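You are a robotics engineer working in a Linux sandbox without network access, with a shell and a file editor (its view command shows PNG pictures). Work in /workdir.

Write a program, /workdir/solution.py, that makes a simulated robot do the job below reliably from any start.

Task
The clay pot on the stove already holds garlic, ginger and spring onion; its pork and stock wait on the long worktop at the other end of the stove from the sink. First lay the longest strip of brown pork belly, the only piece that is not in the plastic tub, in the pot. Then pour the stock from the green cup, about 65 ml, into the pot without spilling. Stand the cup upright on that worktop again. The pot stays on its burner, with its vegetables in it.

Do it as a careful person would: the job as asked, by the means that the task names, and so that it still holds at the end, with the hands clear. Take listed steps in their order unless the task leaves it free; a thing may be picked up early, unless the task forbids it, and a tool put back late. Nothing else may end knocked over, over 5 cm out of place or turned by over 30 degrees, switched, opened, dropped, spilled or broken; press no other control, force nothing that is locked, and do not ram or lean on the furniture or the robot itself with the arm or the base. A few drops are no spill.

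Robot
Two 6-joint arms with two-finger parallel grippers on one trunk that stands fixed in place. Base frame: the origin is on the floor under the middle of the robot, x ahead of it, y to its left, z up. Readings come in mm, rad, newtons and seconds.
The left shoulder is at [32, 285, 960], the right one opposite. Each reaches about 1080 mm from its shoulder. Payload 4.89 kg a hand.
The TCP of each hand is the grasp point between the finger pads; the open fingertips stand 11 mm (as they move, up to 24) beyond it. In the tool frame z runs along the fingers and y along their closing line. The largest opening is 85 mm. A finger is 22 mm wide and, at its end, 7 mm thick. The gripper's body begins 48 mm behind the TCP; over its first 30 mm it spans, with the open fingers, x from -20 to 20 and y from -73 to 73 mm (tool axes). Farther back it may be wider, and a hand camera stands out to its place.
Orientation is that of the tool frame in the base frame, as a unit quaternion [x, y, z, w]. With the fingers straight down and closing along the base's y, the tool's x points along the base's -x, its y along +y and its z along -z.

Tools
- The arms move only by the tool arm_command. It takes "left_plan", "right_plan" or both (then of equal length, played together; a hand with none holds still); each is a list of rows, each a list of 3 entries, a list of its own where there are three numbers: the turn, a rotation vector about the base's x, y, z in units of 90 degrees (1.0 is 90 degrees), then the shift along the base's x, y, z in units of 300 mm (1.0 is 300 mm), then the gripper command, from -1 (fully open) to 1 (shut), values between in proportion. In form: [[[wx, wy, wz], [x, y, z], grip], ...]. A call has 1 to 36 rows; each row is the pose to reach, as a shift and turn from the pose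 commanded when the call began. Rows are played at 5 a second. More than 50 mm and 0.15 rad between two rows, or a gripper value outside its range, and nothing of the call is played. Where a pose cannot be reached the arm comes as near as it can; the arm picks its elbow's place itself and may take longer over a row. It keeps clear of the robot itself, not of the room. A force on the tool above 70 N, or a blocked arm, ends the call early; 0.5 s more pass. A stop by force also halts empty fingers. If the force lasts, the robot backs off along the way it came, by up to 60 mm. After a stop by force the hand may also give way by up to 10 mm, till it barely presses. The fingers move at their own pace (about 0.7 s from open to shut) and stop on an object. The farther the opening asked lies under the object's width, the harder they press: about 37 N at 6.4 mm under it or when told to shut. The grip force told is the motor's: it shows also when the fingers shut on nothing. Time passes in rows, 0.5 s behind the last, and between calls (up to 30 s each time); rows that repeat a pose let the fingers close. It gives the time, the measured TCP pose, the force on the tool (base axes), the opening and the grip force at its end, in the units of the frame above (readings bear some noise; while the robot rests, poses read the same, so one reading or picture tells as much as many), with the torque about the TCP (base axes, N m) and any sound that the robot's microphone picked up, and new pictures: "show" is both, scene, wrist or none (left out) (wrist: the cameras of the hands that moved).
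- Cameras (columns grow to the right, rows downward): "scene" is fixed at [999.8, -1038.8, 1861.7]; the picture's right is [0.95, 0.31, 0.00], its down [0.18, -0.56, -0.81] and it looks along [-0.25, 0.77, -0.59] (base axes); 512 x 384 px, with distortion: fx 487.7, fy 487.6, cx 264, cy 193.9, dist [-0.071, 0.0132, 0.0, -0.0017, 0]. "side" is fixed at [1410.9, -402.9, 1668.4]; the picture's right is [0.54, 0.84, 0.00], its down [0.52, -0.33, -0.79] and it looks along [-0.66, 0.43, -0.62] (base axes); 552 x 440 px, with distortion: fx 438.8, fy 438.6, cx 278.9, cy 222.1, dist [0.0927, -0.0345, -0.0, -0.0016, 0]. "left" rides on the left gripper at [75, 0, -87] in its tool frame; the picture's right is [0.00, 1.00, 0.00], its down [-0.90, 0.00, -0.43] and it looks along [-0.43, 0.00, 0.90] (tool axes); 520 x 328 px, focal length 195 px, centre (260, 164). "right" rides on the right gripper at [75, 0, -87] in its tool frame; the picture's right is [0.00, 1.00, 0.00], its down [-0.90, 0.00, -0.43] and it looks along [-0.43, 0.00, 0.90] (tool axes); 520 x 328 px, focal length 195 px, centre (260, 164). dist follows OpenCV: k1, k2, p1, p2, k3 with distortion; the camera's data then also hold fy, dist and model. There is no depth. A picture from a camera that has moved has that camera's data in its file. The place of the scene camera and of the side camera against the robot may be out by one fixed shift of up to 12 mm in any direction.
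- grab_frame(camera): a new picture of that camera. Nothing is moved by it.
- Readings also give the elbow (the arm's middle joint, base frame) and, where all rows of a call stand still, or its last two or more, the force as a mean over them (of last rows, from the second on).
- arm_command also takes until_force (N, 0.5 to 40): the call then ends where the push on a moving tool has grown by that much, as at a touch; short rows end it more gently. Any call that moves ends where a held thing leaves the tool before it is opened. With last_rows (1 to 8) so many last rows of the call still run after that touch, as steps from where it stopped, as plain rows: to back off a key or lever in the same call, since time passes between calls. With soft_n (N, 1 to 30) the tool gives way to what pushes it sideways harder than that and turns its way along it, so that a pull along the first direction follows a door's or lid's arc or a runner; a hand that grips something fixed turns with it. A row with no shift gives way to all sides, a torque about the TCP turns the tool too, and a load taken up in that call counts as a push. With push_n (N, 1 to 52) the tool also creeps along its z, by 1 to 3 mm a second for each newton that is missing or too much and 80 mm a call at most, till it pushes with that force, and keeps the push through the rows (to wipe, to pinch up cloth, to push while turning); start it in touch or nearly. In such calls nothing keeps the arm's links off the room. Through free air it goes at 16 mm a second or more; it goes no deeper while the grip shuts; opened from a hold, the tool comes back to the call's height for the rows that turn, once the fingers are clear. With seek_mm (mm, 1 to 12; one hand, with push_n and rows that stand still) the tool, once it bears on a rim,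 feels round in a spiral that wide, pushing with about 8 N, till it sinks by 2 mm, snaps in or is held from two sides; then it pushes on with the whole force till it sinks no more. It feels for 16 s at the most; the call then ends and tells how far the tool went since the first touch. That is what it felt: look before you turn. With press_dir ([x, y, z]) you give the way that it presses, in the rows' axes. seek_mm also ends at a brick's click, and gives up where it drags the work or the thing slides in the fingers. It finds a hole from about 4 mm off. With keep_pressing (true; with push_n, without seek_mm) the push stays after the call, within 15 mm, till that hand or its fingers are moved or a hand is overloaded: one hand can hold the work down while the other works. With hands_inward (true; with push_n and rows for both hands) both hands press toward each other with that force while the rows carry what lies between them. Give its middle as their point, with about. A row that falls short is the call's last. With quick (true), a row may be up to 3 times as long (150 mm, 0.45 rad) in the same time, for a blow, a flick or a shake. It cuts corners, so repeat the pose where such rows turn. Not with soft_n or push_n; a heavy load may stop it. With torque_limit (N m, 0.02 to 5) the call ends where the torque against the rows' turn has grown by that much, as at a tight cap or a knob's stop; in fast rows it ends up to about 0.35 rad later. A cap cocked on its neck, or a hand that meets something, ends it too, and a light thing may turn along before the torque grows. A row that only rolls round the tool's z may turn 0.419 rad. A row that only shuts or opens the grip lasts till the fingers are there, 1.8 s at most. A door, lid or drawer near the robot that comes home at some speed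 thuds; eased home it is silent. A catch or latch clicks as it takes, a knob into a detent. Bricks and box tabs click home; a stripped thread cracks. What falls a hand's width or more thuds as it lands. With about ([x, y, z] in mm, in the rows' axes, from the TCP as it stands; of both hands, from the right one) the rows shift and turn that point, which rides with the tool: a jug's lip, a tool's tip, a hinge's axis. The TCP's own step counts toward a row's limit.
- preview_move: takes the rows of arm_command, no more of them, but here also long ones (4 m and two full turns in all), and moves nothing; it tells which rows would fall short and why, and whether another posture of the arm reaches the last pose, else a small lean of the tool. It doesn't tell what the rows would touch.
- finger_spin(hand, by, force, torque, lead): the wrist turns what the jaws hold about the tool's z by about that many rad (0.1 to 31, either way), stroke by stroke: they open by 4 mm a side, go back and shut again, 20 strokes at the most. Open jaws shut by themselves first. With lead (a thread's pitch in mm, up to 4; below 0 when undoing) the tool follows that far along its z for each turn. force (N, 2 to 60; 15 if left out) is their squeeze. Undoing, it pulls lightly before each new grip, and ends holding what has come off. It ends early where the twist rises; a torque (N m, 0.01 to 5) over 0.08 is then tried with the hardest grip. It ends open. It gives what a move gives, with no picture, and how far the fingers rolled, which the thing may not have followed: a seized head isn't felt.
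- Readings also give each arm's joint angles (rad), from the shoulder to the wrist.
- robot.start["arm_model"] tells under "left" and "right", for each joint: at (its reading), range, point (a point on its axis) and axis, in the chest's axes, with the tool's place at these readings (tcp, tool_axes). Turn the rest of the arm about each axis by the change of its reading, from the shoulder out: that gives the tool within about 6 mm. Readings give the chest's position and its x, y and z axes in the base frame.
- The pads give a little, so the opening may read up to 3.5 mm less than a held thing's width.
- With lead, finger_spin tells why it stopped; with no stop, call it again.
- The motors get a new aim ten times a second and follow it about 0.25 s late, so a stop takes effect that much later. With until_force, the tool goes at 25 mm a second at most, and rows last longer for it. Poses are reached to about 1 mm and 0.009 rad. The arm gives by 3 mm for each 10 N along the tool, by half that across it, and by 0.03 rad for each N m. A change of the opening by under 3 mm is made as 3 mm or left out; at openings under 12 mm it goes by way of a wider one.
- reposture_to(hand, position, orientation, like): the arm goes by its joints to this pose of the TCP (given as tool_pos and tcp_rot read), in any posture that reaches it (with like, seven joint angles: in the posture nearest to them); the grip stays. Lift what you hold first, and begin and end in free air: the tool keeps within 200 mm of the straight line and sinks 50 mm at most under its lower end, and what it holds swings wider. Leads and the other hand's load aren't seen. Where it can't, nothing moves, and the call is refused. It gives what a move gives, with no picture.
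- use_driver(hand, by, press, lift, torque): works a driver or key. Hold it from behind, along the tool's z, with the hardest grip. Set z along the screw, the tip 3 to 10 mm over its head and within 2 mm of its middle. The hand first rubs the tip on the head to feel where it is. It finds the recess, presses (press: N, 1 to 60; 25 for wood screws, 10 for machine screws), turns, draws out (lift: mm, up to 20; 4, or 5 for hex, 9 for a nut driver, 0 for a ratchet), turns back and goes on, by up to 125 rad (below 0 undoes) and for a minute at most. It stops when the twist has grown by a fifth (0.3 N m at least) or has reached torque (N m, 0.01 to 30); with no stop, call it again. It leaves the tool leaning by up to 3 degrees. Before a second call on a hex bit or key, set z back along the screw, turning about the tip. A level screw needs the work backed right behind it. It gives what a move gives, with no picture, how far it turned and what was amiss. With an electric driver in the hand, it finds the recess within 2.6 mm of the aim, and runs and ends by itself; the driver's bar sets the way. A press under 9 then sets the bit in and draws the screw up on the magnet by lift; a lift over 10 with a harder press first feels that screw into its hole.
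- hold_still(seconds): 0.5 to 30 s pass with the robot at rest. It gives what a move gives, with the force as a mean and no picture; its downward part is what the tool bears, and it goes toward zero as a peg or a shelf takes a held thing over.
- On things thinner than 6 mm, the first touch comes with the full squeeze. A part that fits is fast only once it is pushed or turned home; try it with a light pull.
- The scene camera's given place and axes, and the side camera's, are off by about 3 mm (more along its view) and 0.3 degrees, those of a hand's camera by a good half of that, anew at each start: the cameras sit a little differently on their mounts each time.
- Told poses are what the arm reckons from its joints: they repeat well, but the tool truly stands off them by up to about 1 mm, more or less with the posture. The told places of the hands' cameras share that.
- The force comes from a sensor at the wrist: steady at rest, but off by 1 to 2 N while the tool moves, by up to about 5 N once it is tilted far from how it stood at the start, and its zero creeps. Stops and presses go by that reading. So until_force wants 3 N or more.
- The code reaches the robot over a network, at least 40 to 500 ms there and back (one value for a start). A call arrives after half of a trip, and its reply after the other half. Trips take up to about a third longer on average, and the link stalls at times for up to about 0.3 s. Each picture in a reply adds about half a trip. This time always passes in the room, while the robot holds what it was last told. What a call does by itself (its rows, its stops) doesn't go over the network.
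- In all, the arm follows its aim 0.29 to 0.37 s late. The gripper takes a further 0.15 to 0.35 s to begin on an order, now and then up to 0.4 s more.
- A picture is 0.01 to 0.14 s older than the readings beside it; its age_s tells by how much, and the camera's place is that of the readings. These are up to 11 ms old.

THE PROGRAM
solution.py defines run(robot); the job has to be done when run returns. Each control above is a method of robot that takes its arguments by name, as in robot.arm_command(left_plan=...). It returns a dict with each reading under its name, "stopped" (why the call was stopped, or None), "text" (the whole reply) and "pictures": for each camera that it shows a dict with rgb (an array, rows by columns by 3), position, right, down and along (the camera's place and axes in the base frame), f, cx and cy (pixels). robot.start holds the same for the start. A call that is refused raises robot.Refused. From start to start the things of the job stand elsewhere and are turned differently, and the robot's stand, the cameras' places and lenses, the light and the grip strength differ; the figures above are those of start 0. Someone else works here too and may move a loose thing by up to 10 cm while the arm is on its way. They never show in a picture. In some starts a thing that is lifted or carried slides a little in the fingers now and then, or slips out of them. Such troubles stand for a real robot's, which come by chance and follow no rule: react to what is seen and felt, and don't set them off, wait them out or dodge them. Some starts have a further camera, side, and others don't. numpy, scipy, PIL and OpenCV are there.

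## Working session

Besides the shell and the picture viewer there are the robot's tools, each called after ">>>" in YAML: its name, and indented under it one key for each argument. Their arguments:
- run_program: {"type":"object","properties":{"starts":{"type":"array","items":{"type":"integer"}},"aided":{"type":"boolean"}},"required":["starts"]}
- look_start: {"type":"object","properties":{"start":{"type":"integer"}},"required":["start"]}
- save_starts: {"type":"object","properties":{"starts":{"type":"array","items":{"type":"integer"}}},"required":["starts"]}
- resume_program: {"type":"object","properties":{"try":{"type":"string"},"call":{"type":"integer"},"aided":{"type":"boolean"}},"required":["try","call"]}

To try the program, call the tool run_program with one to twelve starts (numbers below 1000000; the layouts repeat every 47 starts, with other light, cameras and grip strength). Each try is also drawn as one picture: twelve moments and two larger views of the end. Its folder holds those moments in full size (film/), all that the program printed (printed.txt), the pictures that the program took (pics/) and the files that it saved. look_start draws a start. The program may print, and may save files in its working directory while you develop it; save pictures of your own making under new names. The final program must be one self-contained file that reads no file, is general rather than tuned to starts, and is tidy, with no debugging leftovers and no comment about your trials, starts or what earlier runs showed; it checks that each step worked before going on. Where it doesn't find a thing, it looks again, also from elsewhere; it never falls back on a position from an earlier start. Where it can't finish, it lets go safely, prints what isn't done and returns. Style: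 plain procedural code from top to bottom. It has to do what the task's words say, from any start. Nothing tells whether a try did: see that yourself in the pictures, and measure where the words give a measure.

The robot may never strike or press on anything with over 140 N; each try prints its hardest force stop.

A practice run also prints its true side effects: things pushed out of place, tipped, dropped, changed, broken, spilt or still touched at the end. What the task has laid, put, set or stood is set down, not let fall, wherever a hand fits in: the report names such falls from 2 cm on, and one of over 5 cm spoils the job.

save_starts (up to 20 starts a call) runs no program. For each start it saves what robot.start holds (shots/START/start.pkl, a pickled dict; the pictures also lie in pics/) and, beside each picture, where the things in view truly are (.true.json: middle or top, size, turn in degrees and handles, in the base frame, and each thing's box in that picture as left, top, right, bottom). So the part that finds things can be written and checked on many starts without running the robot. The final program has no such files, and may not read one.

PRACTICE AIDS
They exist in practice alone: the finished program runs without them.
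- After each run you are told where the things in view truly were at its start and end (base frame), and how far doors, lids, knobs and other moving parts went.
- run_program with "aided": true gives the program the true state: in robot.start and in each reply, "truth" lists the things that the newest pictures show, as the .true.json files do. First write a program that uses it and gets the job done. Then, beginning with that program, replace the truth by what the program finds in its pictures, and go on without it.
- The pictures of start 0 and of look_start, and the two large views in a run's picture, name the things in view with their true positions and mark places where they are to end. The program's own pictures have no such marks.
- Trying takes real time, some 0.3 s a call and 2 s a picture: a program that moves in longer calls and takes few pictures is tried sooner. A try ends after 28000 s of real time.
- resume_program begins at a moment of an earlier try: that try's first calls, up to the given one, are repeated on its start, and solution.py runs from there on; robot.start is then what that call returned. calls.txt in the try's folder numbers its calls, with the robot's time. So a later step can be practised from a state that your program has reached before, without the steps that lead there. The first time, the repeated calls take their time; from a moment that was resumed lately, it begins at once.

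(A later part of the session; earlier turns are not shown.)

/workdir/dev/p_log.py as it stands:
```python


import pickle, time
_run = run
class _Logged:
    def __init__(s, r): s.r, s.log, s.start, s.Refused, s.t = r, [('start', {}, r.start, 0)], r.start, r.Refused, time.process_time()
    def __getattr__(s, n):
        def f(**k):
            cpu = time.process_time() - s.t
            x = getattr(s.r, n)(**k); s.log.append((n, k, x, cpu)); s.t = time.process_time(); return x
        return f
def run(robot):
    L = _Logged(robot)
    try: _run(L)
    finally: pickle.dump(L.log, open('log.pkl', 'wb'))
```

View /tmp/a.png

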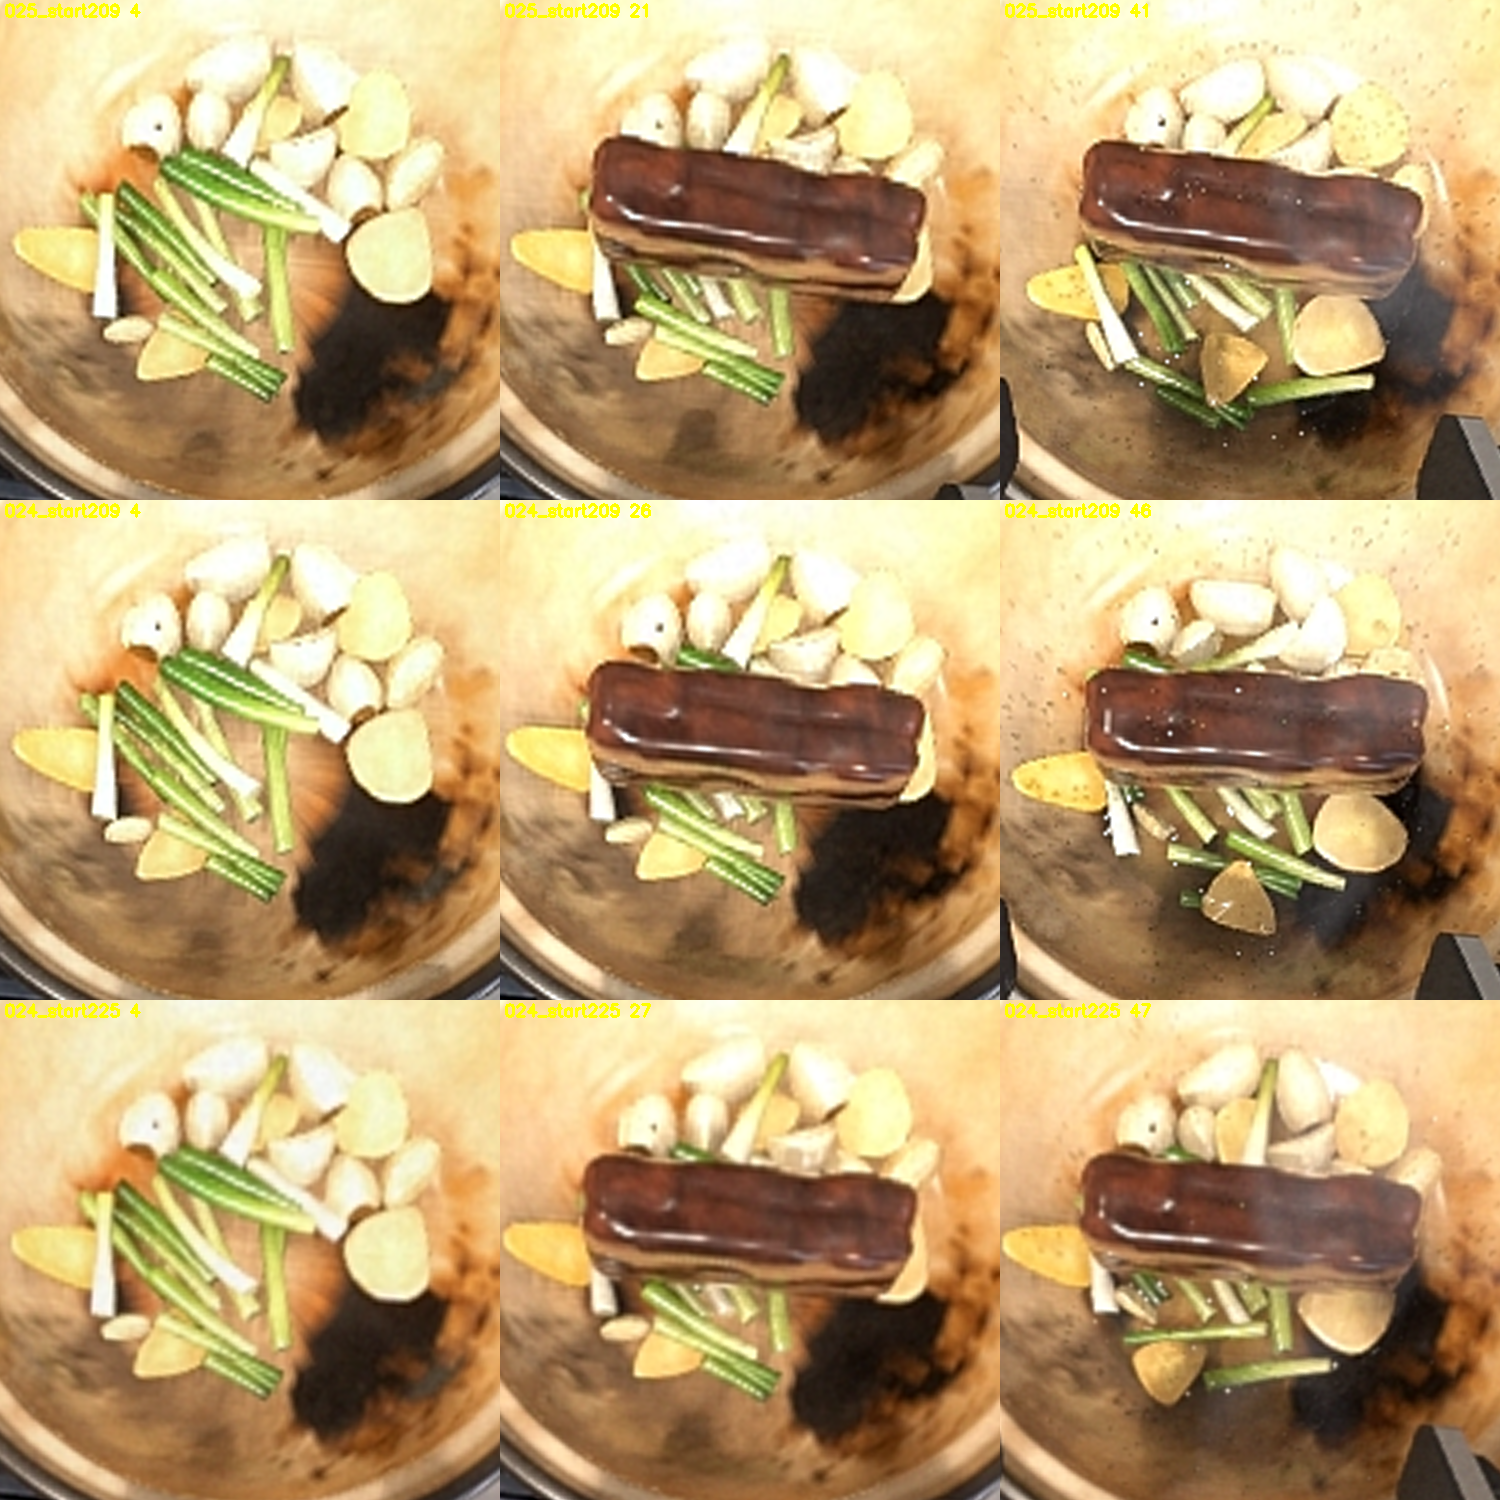

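```bash
cd /workdir/dev && python - <<'EOF'
import pickle,numpy as np
O=pickle.load(open('/workdir/runs/018_start141/ims.pkl','rb')); print(len(O),O[0].keys()); print(O[0]['truth'][3])
import collections
S=collections.defaultdict(list)
for k,g in enumerate(O):
    for t in g['truth']:
        if any(w in t['name'] for w in ('ginger','onion','garlic')): S[(t['name'][:6],*t['size'])].append((k,*t['centre'],t.get('tilt',0),t['yaw']))
for key,v in S.items():
    v=np.array(v); d=np.linalg.norm(np.diff(v[:,1:4],axis=0),axis=1)
    print(key,len(v),np.int_(v[0,1:4]-[742,248,0]),'z',v[:,3].min(),np.percentile(v[:,3],90).round(),v[:,3].max(),'step med/90',np.round(np.percentile(d,[50,90]),1) if len(d) else '')
k=[k for k in S if k[0]=='ginger' and k[2]==43][0]; v=np.array(S[k]); print(np.int_(v[:,3]-950)); print(np.int_(v[:,4]))
EOF
```

```text
120 dict_keys(['stopped', 'text', 'taken', 'truth', 'pictures'])
{'name': 'spring onion piece', 'centre': [713.0, 218.0, 954.0], 'size': [65.0, 11.0, 8.0], 'yaw': 104.0, 'tilt': 3, 'foot_top_z': [949.0, 959.0]}
('spring', 65.0, 11.0, 8.0) 120 [-29 -30 954] z 953.0 955.0 958.0 step med/90 [2.  3.6]
('spring', 60.0, 10.0, 8.0) 120 [-44 -10 952] z 952.0 952.0 953.0 step med/90 [0.  1.4]
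('spring', 82.0, 9.0, 6.0) 118 [-22  20 954] z 952.0 954.0 955.0 step med/90 [2.  4.3]
('ginger', 37.0, 36.0, 4.0) 120 [-73 -14 953] z 953.0 953.0 953.0 step med/90 [0. 0.]
('ginger', 31.0, 49.0, 4.0) 120 [-67  16 955] z 954.0 955.0 955.0 step med/90 [0.  1.4]
('spring', 79.0, 13.0, 6.0) 119 [-12  25 953] z 952.0 954.0 955.0 step med/90 [2.2 3.6]
('spring', 70.0, 15.0, 8.0) 120 [  5 -23 953] z 953.0 953.0 953.0 step med/90 [0. 0.]
('spring', 68.0, 12.0, 7.0) 112 [-47  44 956] z 953.0 959.0 965.0 step med/90 [1.4 3.7]
('spring', 84.0, 15.0, 8.0) 95 [ 11  24 957] z 957.0 957.0 957.0 step med/90 [0. 0.]
('spring', 39.0, 7.0, 6.0) 114 [-56 -59 954] z 953.0 954.0 955.0 step med/90 [0. 1.]
('spring', 71.0, 13.0, 6.0) 120 [-35 -64 954] z 954.0 956.0 959.0 step med/90 [1.4 4.4]
('spring', 73.0, 10.0, 8.0) 101 [ -2  32 953] z 952.0 954.0 955.0 step med/90 [1.7 3.7]
('ginger', 47.0, 43.0, 4.0) 4 [ 18 -45 957] z 957.0 1105.0 1143.0 step med/90 [141.5 240.3]
('spring', 70.0, 9.0, 7.0) 93 [-37  43 953] z 953.0 955.0 957.0 step med/90 [1.7 2.4]
('ginger', 25.0, 33.0, 4.0) 75 [ 39  -4 962] z 956.0 959.0 962.0 step med/90 [0.  1.9]
('spring', 58.0, 12.0, 9.0) 1 [ 45  27 968] z 968.0 968.0 968.0 step med/90 
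('garlic', 25.0, 13.0, 10.0) 8 [-58  45 964] z 957.0 963.0 964.0 step med/90 [5.5 9.9]
[  7  53 193  66]
[  8  15  84 116]
```

```bash
cd /workdir/dev; ls; cat mk.sh; wc -l p_*.py; cat p_base.py
```

```text
aided1.py
bak1
bak2
core.py
data
ds.py
endcheck.py
geo.py
harvest.py
inhand.py
kin.py
ld.py
mk.sh
p_base.py
p_check.py
p_job.py
p_log.py
p_plan.py
p_see.py
pics.py
probe_pin.py
probe_pour.py
see.py
see_old.py
show.py
t1.py
t10.py
t11.py
t12.py
t13.py
t14.py
t15.py
t16.py
t17.py
t18.py
t19.py
t2.py
t20.py
t21.py
t22.py
t23.py
t24.py
t25.py
t26.py
t27.py
t3.py
t30.py
t31.py
t32.py
t33.py
t34.py
t35.py
t36.py
t4.py
t5.py
t6.py
t7.py
t8.py
t9.py
x_bed.py
x_paths.py
cd /workdir/dev; cat p_base.py p_see.py p_plan.py p_job.py > see.py; cp see.py ../solution.py
if [ "$1" != final ]; then cat p_log.py >> ../solution.py; fi; python -c "import see"
  103 p_base.py
    9 p_check.py
  364 p_job.py
   15 p_log.py
  166 p_plan.py
  244 p_see.py
  901 total
"""Lay the pork strip in the clay pot, pour the stock after it and stand the cup back on the worktop.

The right arm does the work and finds the things with its hand camera. It takes the strip across its middle;
the cup is wider than the jaws, so it is pinched by its wall. Lengths are mm, angles degrees.
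"""
import itertools
from types import SimpleNamespace

import cv2
import numpy as np
from scipy.optimize import minimize
from scipy.spatial.transform import Rotation

# Measures of the kitchen and of the things in it; a profile lists radius and height.
TOP_Z = 910.0
PORK_SIZE = np.array([150.0, 42.0, 48.0])
PORK_GRIP_HEIGHT = 33.0
CUP_RADIUS, CUP_HEIGHT, CUP_FLARE = 46.5, 51.0, 5.0
CUP_PROFILE = [(46.5, 0), (46, -11), (45, -21), (42.5, -31), (38, -41), (31, -49)]
HANDLE_PROFILE = [(52, -12), (57, -12), (62, -13), (66, -18), (67, -24), (65, -30), (60, -35), (54, -37)]
POT_PROFILE = [(105, 960), (125, 994), (135, 1016), (150, 1030)]
POT_MOUTH, POT_MOUTH_Z, POT_OUTSIDE, POT_TOP_Z, POT_BED_Z = 146.0, 1035.0, 175.0, 1047.0, 963.0

# Loads travel at this height and this distance from the arm's base, in front of the tall things by the wall.
CARRY_Z, LANE = 1140.0, 820.0
# Where the hand looks from: bearing and distance from the arm's base, and height.
LOOKOUTS = [(18, 470, 1320), (15, 680, 1240), (42, 600, 1280), (-5, 480, 1260)]
LEAN, WRIST_RADIUS = 41.0, 48.0
POUR_TILTS = np.arange(0.0, 101, 10)
PARKING = (340.0, 560.0)
FAR_LOOK, NEAR_LOOK = 200.0, 70.0
BRISK, FAST, SLOW = 560.0, 200.0, 50.0
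HOVER, DRAIN_SECONDS = 15.0, 0.5
ATTEMPTS = 5

UP = np.array([0.0, 0.0, 1.0])


class Setback(Exception):
    """An attempt at a step has failed; the text says why."""


# ---------------------------------------------------------------- geometry

def turn(axis, angle):
    return Rotation.from_rotvec(np.multiply.outer(np.radians(angle), axis)).as_matrix()


def yaw(angle):
    return turn(UP, angle)


def heading(angle):
    return yaw(angle)[..., 0]


def bearing(v):
    return np.degrees(np.arctan2(v[..., 1], v[..., 0]))


def wrap(angle, period=360):
    return (angle + period / 2) % period - period / 2


def at_height(p, z):
    return np.array([p[0], p[1], z], float)


def gap(a, b):
    """Distance seen from above."""
    return np.linalg.norm(np.asarray(a)[..., :2] - np.asarray(b)[..., :2], axis=-1)


def circle(radius, z, count=48):
    return radius * heading(np.arange(count) * 360 / count) + z * UP


def corners(xs, ys, zs):
    return np.array(list(itertools.product(xs, ys, zs)), float)


def leaning(azimuth, lean=LEAN):
    """Tool axes with the fingers leaning from straight down toward the azimuth, the camera on top."""
    return yaw(azimuth) @ turn([0, 1, 0], -lean) @ np.diag([1.0, -1.0, -1.0])


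def tool_pose(reply, hand="right"):
    return np.array(reply[hand + "_tool_pos"], float), Rotation.from_quat(reply[hand + "_tcp_rot"]).as_matrix()


def angle_between(axes, other):
    return np.degrees(Rotation.from_matrix(axes @ other.T).magnitude())


def hand_parts(opening):
    """Convex parts of a gripper in its tool frame: the two fingers with their links, and the palm."""
    half, tip = opening / 2, 24 - 13 * (opening / 85) ** 2
    finger = corners((-11, 11), (half, half + 8), (tip - 38, tip))
    inner = np.vstack([corners((-20, 20), (half + 2, half + 19), (tip - 46,)), corners((-20, 20), (5, 22), (-78,))])
    outer = np.vstack([corners((-14, 14), (half + 4, half + 30), (tip - 50,)), corners((-14, 14), (30, 73), (-78,))])
    side = [finger, inner, outer]
    return side + [part * [1, -1, 1] for part in side] + [corners((-22, 22), (-38, 38), (-78, -53))]
```

```bash
cd /workdir/dev; cat p_job.py
```

```text
# ---------------------------------------------------------------- moving

def begin(robot):
    """What the program keeps track of; load is the held thing's outline in the tool frame."""
    start = robot.start
    return SimpleNamespace(robot=robot, reply=start, links=arm_links(start), opening=85.0, load=None, rests=[],
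                           white=white_of(start["pictures"]["right"]["rgb"]), pot=None, shade=None)


def play(arm, places, axes, hand="right", openings=None, **options):
    """Send rows of tool poses. Returns whether a touch ended them, where one was asked for."""
    grips = 1 - 2 * np.array(openings or [arm.opening] * len(places)) / 85
    for first in range(0, len(places), 36):
        here, now = tool_pose(arm.reply, hand)
        turns = Rotation.from_matrix(axes[first:first + 36] @ now.T).as_rotvec() / (np.pi / 2)
        shifts = (places[first:first + 36] - here) / 300
        rows = [list(row) for row in zip(turns.tolist(), shifts.tolist(), grips[first:].tolist())]
        arm.reply = arm.robot.arm_command(**{hand + "_plan": rows}, **options)
        stopped = arm.reply["stopped"]
        if arm.load is not None and arm.reply["right_grip_width"] < 2:
            arm.load = None
            raise Setback("the load slipped out of the fingers")
        if stopped and "until_force" in options:
            return True
        if stopped:
            raise Setback(stopped)
    if np.linalg.norm(tool_pose(arm.reply, hand)[0] - places[-1]) > 12:
        raise Setback("the arm fell short of its aim")
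    return False


def glide(arm, *stops, **options):
    play(arm, *path_through(arm.links, tool_pose(arm.reply), stops), **options)


def feel_toward(arm, goal, speed, force):
    """Go straight toward the goal; returns whether the hand or its load touched something on the way."""
    here, axes = tool_pose(arm.reply)
    count = int(np.ceil(5 * np.linalg.norm(goal - here) / speed))
    return play(arm, np.linspace(here, goal, count + 1)[1:], np.array([axes] * count), until_force=force)


def set_fingers(arm, opening):
    arm.opening = opening
    here, axes = tool_pose(arm.reply)
    play(arm, np.array([here, here]), np.array([axes, axes]))
    return arm.reply["right_grip_width"]


def rise(arm):
    """Lift the hand clear of the things on the worktop and of the pot."""
    here, axes = tool_pose(arm.reply)
    if here[2] < CARRY_Z - 25:
        low, high = (at_level(arm.links, here, axes, z) for z in (here[2] + 25, CARRY_Z))
        glide(arm, (low, SLOW), (high, FAST))


def travel(arm, pose):
    """Take the empty hand to a pose; if the wrist has to roll round for it, that is done high up."""
    here = tool_pose(arm.reply)
    direct = reachable(arm.links, *path_through(arm.links, here, [(pose, FAST)]), margin=0).all()
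    if not direct or angle_between(pose[1], here[1]) > 100:
        rise(arm)
        place, axes = at_level(arm.links, *pose, max(pose[0][2], CARRY_Z))
        like = [0.2, 0.3, 0.0, 1.2, 1.9, 1.57, float(posture(arm.links, place, axes).roll)]
        arm.reply = arm.robot.reposture_to(hand="right", position=place.tolist(), like=like,
                                           orientation=Rotation.from_matrix(axes).as_quat().tolist())
        if arm.reply["stopped"]:
            raise Setback(arm.reply["stopped"])
    glide(arm, (pose, FAST))


def route(arm, pose):
    """Stops that lift a load, take it along the lane and end high above the pose."""
    links = arm.links
    here, axes = tool_pose(arm.reply)
    stops = [(at_level(links, here, axes, here[2] + lift), speed)
             for lift, speed in ((20, SLOW), (90, 130)) if here[2] + lift < CARRY_Z]
    goal = bearing(pose[0] - links.base)
    for angle in (bearing(here - links.base), goal):
        stops.append((at_level(links, links.base + LANE * heading(angle), yaw(angle - goal) @ pose[1], CARRY_Z), FAST))
    return stops + [(at_level(links, *pose, CARRY_Z), 160)]


def park_left_hand(arm):
    """Move the idle hand out to its side, away from the stove."""
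    here, axes = tool_pose(arm.reply, "left")
    share = (1 - np.cos(np.linspace(0, np.pi, 21)[1:])) / 2
    play(arm, here + np.outer(share, at_height(PARKING, here[2]) - here), np.array([axes] * len(share)), "left")


# ---------------------------------------------------------------- looking and handling

def look(arm, camera="right"):
    reply = {**arm.reply, "pictures": arm.robot.grab_frame(camera=camera)["pictures"]}
    if camera != "right":
        return make_view(reply, camera)
    return make_view(reply, camera, arm.white, [] if arm.load is None else [arm.load])


def views_of_kitchen(arm):
    """Fresh pictures from one lookout after another, then from the fixed cameras."""
    arm.opening = 85.0
    for angle, radius, z in LOOKOUTS:
        travel(arm, (at_height(arm.links.base + radius * heading(angle), z), leaning(angle + 5)))
        view = look(arm)
        arm.white = white_of(view["rgb"])
        yield view
    for camera in arm.robot.start["pictures"]:
        if camera not in ("left", "right"):
            yield look(arm, camera)


def search(arm, views, find, name):
    """The thing as the first of the views that shows it has it, and that view."""
    for view in views:
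        thing = find(view, arm.links.base + 720 * heading(15), 620)
        if thing is not None:
            return thing, view
    raise Setback(f"{name} is nowhere to be seen")


def best_grasp(arm, options):
    """One of the first options, if possible one for which the wrist need not roll round."""
    if not options:
        raise Setback("there is no way to take hold")
    side = roll_side(arm.links, *tool_pose(arm.reply))
    return next((pose for pose in options[:4] if roll_side(arm.links, *pose) == side), options[0])


def small_shift(arm, thing, fit):
    """How far a fresh look puts the thing from its known place; None if it has been moved."""
    fresh = fit(look(arm), thing)
    return fresh[0] - thing[0] if fresh is not None and gap(fresh[0], thing[0]) < 15 else None


def close_in(arm, thing, find, fit, grasps, opening):
    """Bring the open fingers round a thing, looking at it from afar, from near by and on arrival."""
    links, arm.opening = arm.links, opening
    thing = thing[0] - 25 * heading(bearing(thing[0] - links.base)), thing[1]  # a rough place may lie beyond reach
    for _ in range(4):
        travel(arm, backed_off(links, best_grasp(arm, grasps(thing)), FAR_LOOK))
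        thing = find(look(arm), thing[0], 170)
        if thing is None:
            raise Setback("the thing is no longer where it was seen")
        grasp = best_grasp(arm, grasps(thing))
        travel(arm, backed_off(links, grasp, NEAR_LOOK))
        shift = small_shift(arm, thing, fit)
        if shift is not None:
            thing, grasp = (thing[0] + shift, thing[1]), (grasp[0] + shift, grasp[1])
            glide(arm, (backed_off(links, grasp, NEAR_LOOK - 15), SLOW))
            feel_toward(arm, grasp[0], 22, 5)
            arrived = np.linalg.norm(tool_pose(arm.reply)[0] - grasp[0]) < 5
            if arrived and small_shift(arm, thing, fit) is not None:
                return thing, grasp
        glide(arm, (backed_off(links, grasp, NEAR_LOOK), SLOW), (backed_off(links, grasp, FAR_LOOK), FAST))
    raise Setback("the fingers did not get round the thing")


def take(arm, grasp, widths, outline):
    """Shut the fingers, and make sure that they hold something of the right width."""
    opening = arm.opening
    if not widths[0] < set_fingers(arm, 0) < widths[1]:
        set_fingers(arm, opening)
        raise Setback("the fingers did not get the right hold")
    arm.load, arm.rests = (outline - grasp[0]) @ grasp[1], [grasp]


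def release(arm, lower=0, **options):
    """Open the fingers and draw them up and back; with lower, after going down by up to that much to a touch."""
    here, axes = tool_pose(arm.reply)
    down = [here - depth * UP for depth in range(0, lower + 1, 5)]
    along_pads = UP - axes[2, 1] * axes[:, 1]
    away = [down[-1] + lift * along_pads - back * axes[:, 2] for lift, back in ((0, 0), (12, 0), (30, 0), (30, 40), (30, 80))]
    places = down[1:] + away[:1] + [at_level(arm.links, place, axes, place[2])[0] for place in away[1:]]
    held, arm.load, arm.opening = arm.opening, None, arm.reply["right_grip_width"] + 19
    if lower:
        options.update(until_force=4, last_rows=len(away))
    openings = [held] * len(down[1:]) + [arm.opening] * len(away)
    play(arm, np.array(places), np.array([axes] * len(places)), openings=openings, **options)


def set_down(arm, pose, speed, highest):
    """Lower the load till it stands, no more than so far above the pose, then let go and rise."""
    place = pose[0]
    for _ in range(4):
        before = tool_pose(arm.reply)[0]
        if not feel_toward(arm, at_height(place, max(before[2] - 60, place[2] - 30)), speed, 3):
            raise Setback("nothing was felt under the load")
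        here = tool_pose(arm.reply)[0]
        if before[2] - here[2] < 4 or here[2] < place[2] + 5:
            break
    if here[2] > place[2] + highest:
        raise Setback("something is in the way under the load")
    release(arm)


def hovering(links, pose):
    return at_level(links, *pose, pose[0][2] + HOVER)


def put_on_worktop(arm):
    """Set the load down on the first of its resting places that proves free."""
    while arm.load is not None:
        pose, *others = arm.rests
        try:
            if np.linalg.norm(tool_pose(arm.reply)[0] - pose[0]) > HOVER + 10:
                glide(arm, *route(arm, pose), (hovering(arm.links, pose), 130))
            set_down(arm, pose, 18, 22 if others else np.inf)
        except Setback as why:
            if not others or arm.load is None:
                raise
            print("Trying another place:", why)
            arm.rests = others


# ---------------------------------------------------------------- the job

def inspect_pot(arm):
    """Measure the pot from close by; returns whether the pork lies in it."""
    views = views_of_kitchen(arm)
    if arm.pot is None:
        views = itertools.chain((make_view(arm.robot.start, camera) for camera in arm.robot.start["pictures"]), views)
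    rough = arm.pot
    for _ in range(4):
        if rough is None:
            rough, _ = search(arm, views, find_pot, "the pot")
        place = at_height(rough - 150 * heading(bearing(rough - arm.links.base)), 1170)
        side = roll_side(arm.links, *tool_pose(arm.reply))
        arm.opening = 85.0
        travel(arm, (place, leaning(pinch_azimuths(arm.links, rough, side, 4))))
        view = look(arm)
        arm.pot = rough = find_pot(view, rough, 150)
        if arm.pot is not None:
            shade = shade_in_pot(view, arm.pot)
            if arm.shade is None:
                arm.shade = shade
            return pork_in_pot(shade, arm.shade)
    raise Setback("the pot cannot be made out from close by")


def pot_has_moved(arm):
    """Look at the pot again, past the load, and take its new place if it has one."""
    pot = find_pot(look(arm), arm.pot, 130)
    moved = pot is not None and gap(pot, arm.pot) > 35
    if moved:
        arm.pot = pot
    return moved


def lay_pork(arm):
    links = arm.links
    if inspect_pot(arm):
        return
    pork, _ = search(arm, views_of_kitchen(arm), find_pork, "the pork strip")
    pork, grasp = close_in(arm, pork, find_pork, fit_pork, lambda pork: pork_grasps(links, pork, arm.pot), 75.0)
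    bed = pork_bed(links, arm.pot, grasp)
    take(arm, grasp, (30, 54), pork_shape(*pork))
    glide(arm, *route(arm, bed))
    if pot_has_moved(arm):
        raise Setback("the pot has been moved")
    glide(arm, *((at_level(links, *bed, bed[0][2] + height), speed) for height, speed in ((90, 130), (30, 90))))
    set_down(arm, bed, 10, 28)
    if not inspect_pot(arm):
        raise Setback("the pork is not seen in the pot")


def cup_rests(arm, spots, side):
    """Poses that stand the cup on roomy places near the stove, the best first."""
    places, room = spots
    score = np.minimum(room, 95) - 0.04 * gap(places, arm.pot)
    rests = []
    while len(rests) < 3 and (score > -np.inf).any():
        rim = places[score.argmax()] + CUP_HEIGHT * UP
        pose = pinch_pose(rim, yaw(pinch_azimuths(arm.links, rim, side, 6)), side)
        usable = can_pick(arm.links, pose) and gap(rim, arm.links.base) < LANE + 100
        score[gap(places, rim) < (70 if usable else 15)] = -np.inf
        if usable:
            rests.append(pose)
    return rests


def tip_cup(arm, poses):
    """Pour, then right the cup and bring it briskly out of the heat, to just above its resting place."""
    links, rest = arm.links, arm.rests[0]
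    lifts = np.linspace(CARRY_Z - poses[0][0][2], 0, len(poses))
    way_back = [at_level(links, place, axes, place[2] + lift) for (place, axes), lift in zip(poses, lifts)]
    stops = list(zip(poses, np.interp(POUR_TILTS, [0, 30, 70], [100, 180, 270]))) + [(poses[-1], 1 / DRAIN_SECONDS)]
    stops += [(pose, BRISK) for pose in way_back[-2:5:-1] + [at_level(links, *rest, CARRY_Z)]]
    glide(arm, *stops, (hovering(links, rest), 340), quick=True, show="wrist")


def cup_is_empty(arm, side):
    place, axes = tool_pose(arm.reply)
    offset, pinch_axes = pinch_pose(np.zeros(3), np.eye(3), side)
    return not stock_in_cup(make_view(arm.reply, "right", arm.white), place - axes @ pinch_axes.T @ offset)


def pour_stock(arm):
    links = arm.links
    pours = {side: plan_pour(links, arm.pot, side) for side in (1, -1)}
    sides = [side for side in pours if pours[side]]
    cup, view = search(arm, views_of_kitchen(arm), find_cup, "the green cup")
    spots = free_spots(view, links.base + 720 * heading(15), 400)
    cup, grasp = close_in(arm, cup, find_cup, fit_cup, lambda cup: cup_grasps(links, cup, sides), 26.0)
    side = roll_side(links, *grasp)
    rests, poses = cup_rests(arm, spots, side), pours[side]
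    take(arm, grasp, (3.5, 11), cup_shape(cup[0]))
    arm.rests[:0] = rests
    first_width = arm.reply["right_grip_width"]
    for _ in range(2):
        glide(arm, *route(arm, poses[0]))
        if pot_has_moved(arm):
            raise Setback("the pot has been moved")
        if arm.reply["right_grip_width"] < first_width - 1.6:
            raise Setback("the cup has slid too far in the fingers to pour with")
        tip_cup(arm, poses)
        if cup_is_empty(arm, side):
            return
    raise Setback("stock is still seen in the cup")


def stand_cup(arm):
    views = views_of_kitchen(arm)
    if arm.load is not None:
        release(arm, lower=35, show="wrist")
        views = itertools.chain([make_view(arm.reply, "right", arm.white)], views)
    search(arm, views, find_cup, "an upright green cup")


def let_go(arm):
    """After a setback: put down what is held and lift the hand clear. Returns whether that worked."""
    for _ in range(ATTEMPTS):
        try:
            arm.reply = arm.robot.hold_still(seconds=0.5)
            put_on_worktop(arm)
            rise(arm)
            return True
        except (Setback, arm.robot.Refused) as why:
            print("Could not get clear:", why)
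    return False


def succeeds(arm, step):
    for _ in range(ATTEMPTS):
        try:
            step(arm)
            return True
        except (Setback, arm.robot.Refused) as why:
            print("Setback:", why)
            if not let_go(arm):
                break
    return False


def run(robot):
    arm = begin(robot)
    steps = [("move the left hand aside", park_left_hand), ("lay the pork in the pot", lay_pork),
             ("pour the stock into the pot", pour_stock), ("stand the cup on the worktop", stand_cup)]
    while steps and succeeds(arm, steps[0][1]):
        steps.pop(0)
    print("Not done: " + "; ".join(name for name, _ in steps) if steps else "Done.")
```

```bash
cd /workdir/dev; cat p_see.py
```

```text
# ---------------------------------------------------------------- seeing

def project(view, points):
    """Pixel positions and depths of base-frame points."""
    q = (points - view["position"]) @ np.array([view["right"], view["down"], view["along"]]).T
    depth = q[..., 2]
    x, y = q[..., 0] / np.maximum(depth, 1), q[..., 1] / np.maximum(depth, 1)
    k1, k2, p1, p2, k3 = view.get("dist", np.zeros(5))
    r2 = np.minimum(x * x + y * y, 1.0)
    gain = 1 + r2 * (k1 + r2 * (k2 + r2 * k3))
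    u = x * gain + 2 * p1 * x * y + p2 * (r2 + 2 * x * x)
    v = y * gain + 2 * p2 * x * y + p1 * (r2 + 2 * y * y)
    return np.stack([view["cx"] + view["f"] * u, view["cy"] + view.get("fy", view["f"]) * v], -1), depth


def silhouette(view, points, shape):
    """Mask of the convex hull of the points in the picture, with soft edges."""
    mask = np.zeros(shape, np.uint8)
    hull = cv2.convexHull(np.clip(project(view, points)[0], -2000, 2000).astype(np.float32))
    cv2.fillConvexPoly(mask, np.round(hull * 16).astype(np.int32), 255, cv2.LINE_AA, 4)
    return mask.astype(np.float32) / 255


def white_of(rgb):
    """Colour of the bright, nearly grey pixels: the worktop under this camera's cast and exposure."""
    pixels = rgb.reshape(-1, 3).astype(float) + 6
    grey = pixels[(pixels.max(1) < 1.4 * pixels.min(1)) & (pixels.max(1) < 258)]
    return np.median(grey[grey[:, 1] > 0.7 * np.percentile(grey[:, 1], 97)], axis=0)


def make_view(reply, camera, white=None, load=()):
    """A picture with its camera's data and, per pixel, how much it looks like each thing (-1 to 1)."""
    view = dict(reply["pictures"][camera])
    rgb = cv2.GaussianBlur(view["rgb"].astype(np.float32), (0, 0), 0.8) + 6
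    own = white_of(view["rgb"])
    view["white"] = own if white is None else white
    clipped = np.clip((rgb.max(2) - 245) / 14, 0, 1)
    red = np.log(rgb[..., 0] / rgb[..., 1]) - np.log(view["white"][0] / view["white"][1]) * (1 - clipped)
    yellow = np.log(rgb[..., 1] / rgb[..., 2]) - np.log(view["white"][1] / view["white"][2]) * (1 - clipped)
    light = rgb[..., 1] / own[1]
    seen = np.ones(light.shape, np.float32)
    if camera in ("left", "right"):
        place, axes = tool_pose(reply, camera)
        for part in hand_parts(reply[camera + "_grip_width"]) + list(load):
            seen *= 1 - silhouette(view, place + part @ axes.T, seen.shape)
        seen = cv2.erode(seen, np.ones((5, 5), np.uint8))

    def all_of(*margins):
        return np.clip(np.minimum.reduce(margins), -1, 1).astype(np.float32) * seen

    grain = cv2.GaussianBlur(np.log(light).astype(np.float32), (0, 0), 1.0)
    slope = np.hypot(*np.gradient(grain))
    view.update(seen=seen, yellow=yellow.astype(np.float32), light=light.astype(np.float32))
    redness = red + 0.1 * np.clip(0.4 - light, 0, 1)
    view["brown"] = all_of((redness - np.maximum(0.2, 0.6 * yellow)) / 0.08, (0.8 - light) / 0.15)
    greenness = -red + 0.25 * np.clip(yellow, 0, 0.3)
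    view["green"] = all_of((greenness - 0.06) / 0.04, (yellow + 0.02) / 0.04, (0.7 + red) / 0.1)
    glare = rgb[..., 0] / max(np.percentile(rgb[..., 0], 99), 200)
    washed_out = np.minimum((glare - 0.9) / 0.05, 0.6)
    view["clay"] = all_of((glare - 0.4) / 0.12, np.maximum((red + yellow - 0.25) / 0.1, washed_out))
    view["pale"] = all_of((light - 0.45) / 0.1, (0.2 - abs(red)) / 0.05, (0.22 - abs(yellow)) / 0.05)
    view["bare"] = all_of(view["pale"], (0.035 - slope) / 0.01)
    return view


def from_above(view, layer, centre, half, step):
    """A layer of the view laid onto the level plane through the centre; also the cells' places."""
    ticks = np.arange(-half, half + step / 2, step)
    cells = centre + np.stack(np.meshgrid(ticks, ticks, [0.0], indexing="ij"), -1)[:, :, 0]
    pixels, depth = project(view, cells)
    pixels[depth < 20] = -10
    return cv2.remap(view[layer], pixels.astype(np.float32), None, cv2.INTER_LINEAR), cells


def stencil(step, half, test):
    """Averaging kernel over the cells (x, y) that pass the test."""
    ticks = np.arange(-(half // step), half // step + 1) * step
    mask = test(*np.meshgrid(ticks, ticks, indexing="ij")).astype(np.float32)
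    return mask / mask.sum()


def ring(step, inner, outer):
    return stencil(step, outer, lambda x, y: (np.hypot(x, y) >= inner) & (np.hypot(x, y) <= outer))


def bar(step, angle, outer, inner=(-1, -1)):
    """Averaging kernel over a turned rectangle (half length, half width), less the inner one."""
    def within(x, y, size):
        c, s = heading(angle)[:2]
        return (abs(x * c + y * s) <= size[0]) & (abs(y * c - x * s) <= size[1])

    return stencil(step, np.hypot(*outer), lambda x, y: within(x, y, outer) & ~within(x, y, inner))


def mean_under(grid, kernel):
    return cv2.filter2D(grid, -1, kernel, borderType=cv2.BORDER_CONSTANT)


def fit_outline(view, layer, shape_at, steps):
    """Parameters, about zero, for which the silhouette of shape_at(parameters) best covers the layer."""
    def misfit(x):
        return -float((silhouette(view, shape_at(x), view[layer].shape) * view[layer]).sum())

    x = np.zeros(len(steps))
    for scale in (1.0, 0.3):
        simplex = x + np.vstack([np.zeros(len(steps)), np.diag(steps) * scale])
        x = minimize(misfit, x, method="Nelder-Mead",
                     options={"initial_simplex": simplex, "xatol": 0.15, "fatol": 2, "maxfev": 200}).x
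    return x


def agreement(view, layer, shape, margin=12):
    """Share of the shape in sight, and the share of the layer's colour inside it and in a band around it."""
    inside = silhouette(view, shape, view[layer].shape)
    wider = np.vstack([shape + offset for offset in circle(margin, 0, 8)])
    band = (silhouette(view, wider, inside.shape) - inside).clip(0, 1) * view["seen"]
    area = cv2.contourArea(cv2.convexHull(project(view, shape)[0].astype(np.float32)))
    inside = inside * view["seen"]
    hits = view[layer] > 0
    return inside.sum() / max(area, 1), inside[hits].sum() / (inside.sum() + 1), band[hits].sum() / (band.sum() + 1)


def pork_shape(place, angle):
    length, width, height = PORK_SIZE / 2
    outline = np.vstack([corners((-length + 8, length - 8), (-width, width), (-height + 3, height - 4)),
                         corners((-length, length), (-width + 8, width - 8), (-height + 3, height - 4))])
    return place + outline @ yaw(angle).T


def fit_pork(view, pork):
    """The strip's middle and direction made exact from a close guess; None if no strip lies there."""
    def moved(x):
        return pork[0] + yaw(pork[1]) @ [x[0], x[1], 0], pork[1] + x[2]

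    best = moved(fit_outline(view, "brown", lambda x: pork_shape(*moved(x)), [25, 8, 5]))
    in_sight, inside, outside = agreement(view, "brown", pork_shape(*best))
    return best if in_sight > 0.45 and inside > 0.45 and outside < 0.2 else None


def find_pork(view, near, radius):
    """Middle and direction of a brown strip of the right length that lies by itself on the worktop."""
    step, z, angles = 4, TOP_Z + PORK_SIZE[2] / 2, np.arange(0, 180, 10)
    brown, cells = from_above(view, "brown", at_height(near, z + 10), radius + 120, step)
    pale, _ = from_above(view, "pale", at_height(near, z + 10), radius + 120, step)
    core = np.array([mean_under(brown, bar(step, angle, (72, 18))) for angle in angles])
    border = np.array([mean_under(pale, bar(step, angle, (102, 52), (88, 36))) for angle in angles])
    score = (np.minimum(core + 0.4, border + 0.45) + 0.3 * core) * (gap(cells, near) < radius)
    for _ in range(3):
        if score.max() < 0.5:
            break
        best = np.unravel_index(score.argmax(), score.shape)
        pork = fit_pork(view, (at_height(cells[best[1:]], z), angles[best[0]]))
        if pork is not None:
            return pork
        score[:, gap(cells, cells[best[1:]]) < 100] = 0
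    return None


def cup_shape(rim, growth=0.0):
    return rim + np.vstack([circle(radius + growth, z) for radius, z in CUP_PROFILE])


def fit_cup(view, cup):
    """The middle of the cup's rim made exact from a close guess; None if no upright cup stands there."""
    x = fit_outline(view, "green", lambda x: cup_shape(cup[0] + [x[0], x[1], 0], np.clip(x[2], -5, 2)), [8, 8, -2])
    rim = cup[0] + [x[0], x[1], 0]
    in_sight, inside, outside = agreement(view, "green", cup_shape(rim))
    return (rim, find_handle(view, rim)) if in_sight > 0.5 and inside > 0.5 and outside < 0.4 else None


def find_cup(view, near, radius):
    """Middle of the rim, and the handle's direction, of a green cup that stands upright on the worktop."""
    step = 3
    green, cells = from_above(view, "green", at_height(near, TOP_Z + CUP_HEIGHT - 10), radius + 80, step)
    seen, _ = from_above(view, "seen", at_height(near, TOP_Z + CUP_HEIGHT - 10), radius + 80, step)
    within, around = (mean_under(green, kernel) / np.maximum(mean_under(seen, kernel), 0.55)
                      for kernel in (ring(step, 0, 44), ring(step, 58, 75)))
    score = within - around
    score[gap(cells, near) > radius] = -1
    rim = at_height(cells.reshape(-1, 3)[score.argmax()], TOP_Z + CUP_HEIGHT)
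    return fit_cup(view, (rim, None)) if score.max() > 1.12 else None


def find_handle(view, rim):
    """Direction of the cup's handle: a narrow green ridge that stands out from the cup's outline."""
    beside = view["seen"] * (1 - silhouette(view, cup_shape(rim), view["seen"].shape))
    loop = np.array([[radius, 0, z] for radius, z in HANDLE_PROFILE])
    angles = np.arange(0, 360, 2)
    pixels = project(view, rim + np.einsum("aij,pj->api", yaw(angles), loop))[0].astype(np.float32)
    green = cv2.remap((view["green"] + 1) / 2 * beside, pixels, None, cv2.INTER_LINEAR)
    ridge = (green - np.maximum(np.roll(green, 7, 0), np.roll(green, -7, 0))).clip(0, 1).sum(1)
    ridge = ridge + np.roll(ridge, 1) + np.roll(ridge, -1)
    return angles[ridge.argmax()] if ridge.max() > 2.5 else None


def find_pot(view, near, radius):
    """Middle of the rim of the pot: a wide disc of pale clay with a dark edge."""
    step = 5
    clay, cells = from_above(view, "clay", at_height(near, POT_MOUTH_Z), radius + 190, step)
    score = mean_under(clay, ring(step, 100, POT_MOUTH)) - mean_under(clay, ring(step, POT_MOUTH + 6, 185))
    score[gap(cells, near) > radius] = -1
    if score.max() < 0.7:
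        return None
    rim = cells.reshape(-1, 3)[score.argmax()]
    x = fit_outline(view, "clay", lambda x: rim + circle(POT_MOUTH, 0) + [x[0], x[1], 0], [5, 5])
    rim = rim + [x[0], x[1], 0]
    in_sight, inside, outside = agreement(view, "clay", rim + circle(POT_MOUTH, 0), 25)
    return rim if in_sight > 0.5 and inside > 0.5 and outside < 0.3 else None


def shade_in_pot(view, pot):
    """Where the inside of the pot is dark (1) against its clay (0), seen from above."""
    light, cells = from_above(view, "light", at_height(pot, POT_BED_Z + 30), 140, 4)
    inside = gap(cells, pot) < 130
    return (np.clip((0.55 - light / np.percentile(light[inside], 75)) / 0.12, 0, 1) * inside).astype(np.float32)


def pork_in_pot(shade, shade_before):
    """Whether a dark strip of the pork's size has come into the pot."""
    new = shade * (1 - 0.7 * shade_before)
    middle = slice(len(new) // 2 - 13, len(new) // 2 + 14)
    return max(mean_under(new, bar(4, angle, (68, 15)))[middle, middle].max() for angle in range(0, 180, 10)) > 0.55


def free_spots(view, near, radius):
    """Places on the worktop, each with its distance from the nearest thing or edge."""
    step = 5
    bare, cells = from_above(view, "bare", at_height(near, TOP_Z), radius, step)
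    room = step * cv2.distanceTransform(np.pad(bare > 0, 1).astype(np.uint8), cv2.DIST_L2, 5)[1:-1, 1:-1]
    wide = room > CUP_RADIUS + 12
    return cells[wide], room[wide]


def stock_in_cup(view, rim):
    """Whether the floor of the upright cup is yellower than its wall."""
    def yellowness(points):
        pixels = project(view, rim + points)[0][None].astype(np.float32)
        yellow, seen = (cv2.remap(view[layer], pixels, None, cv2.INTER_LINEAR) for layer in ("yellow", "seen"))
        return np.median(yellow[seen > 0.9])

    floor = np.vstack([circle(radius, -36) for radius in (6, 12, 18)])
    wall = np.vstack([circle(40.5, z) for z in (-8, -12, -16)])
    return yellowness(floor) - yellowness(wall) > 0.12
```

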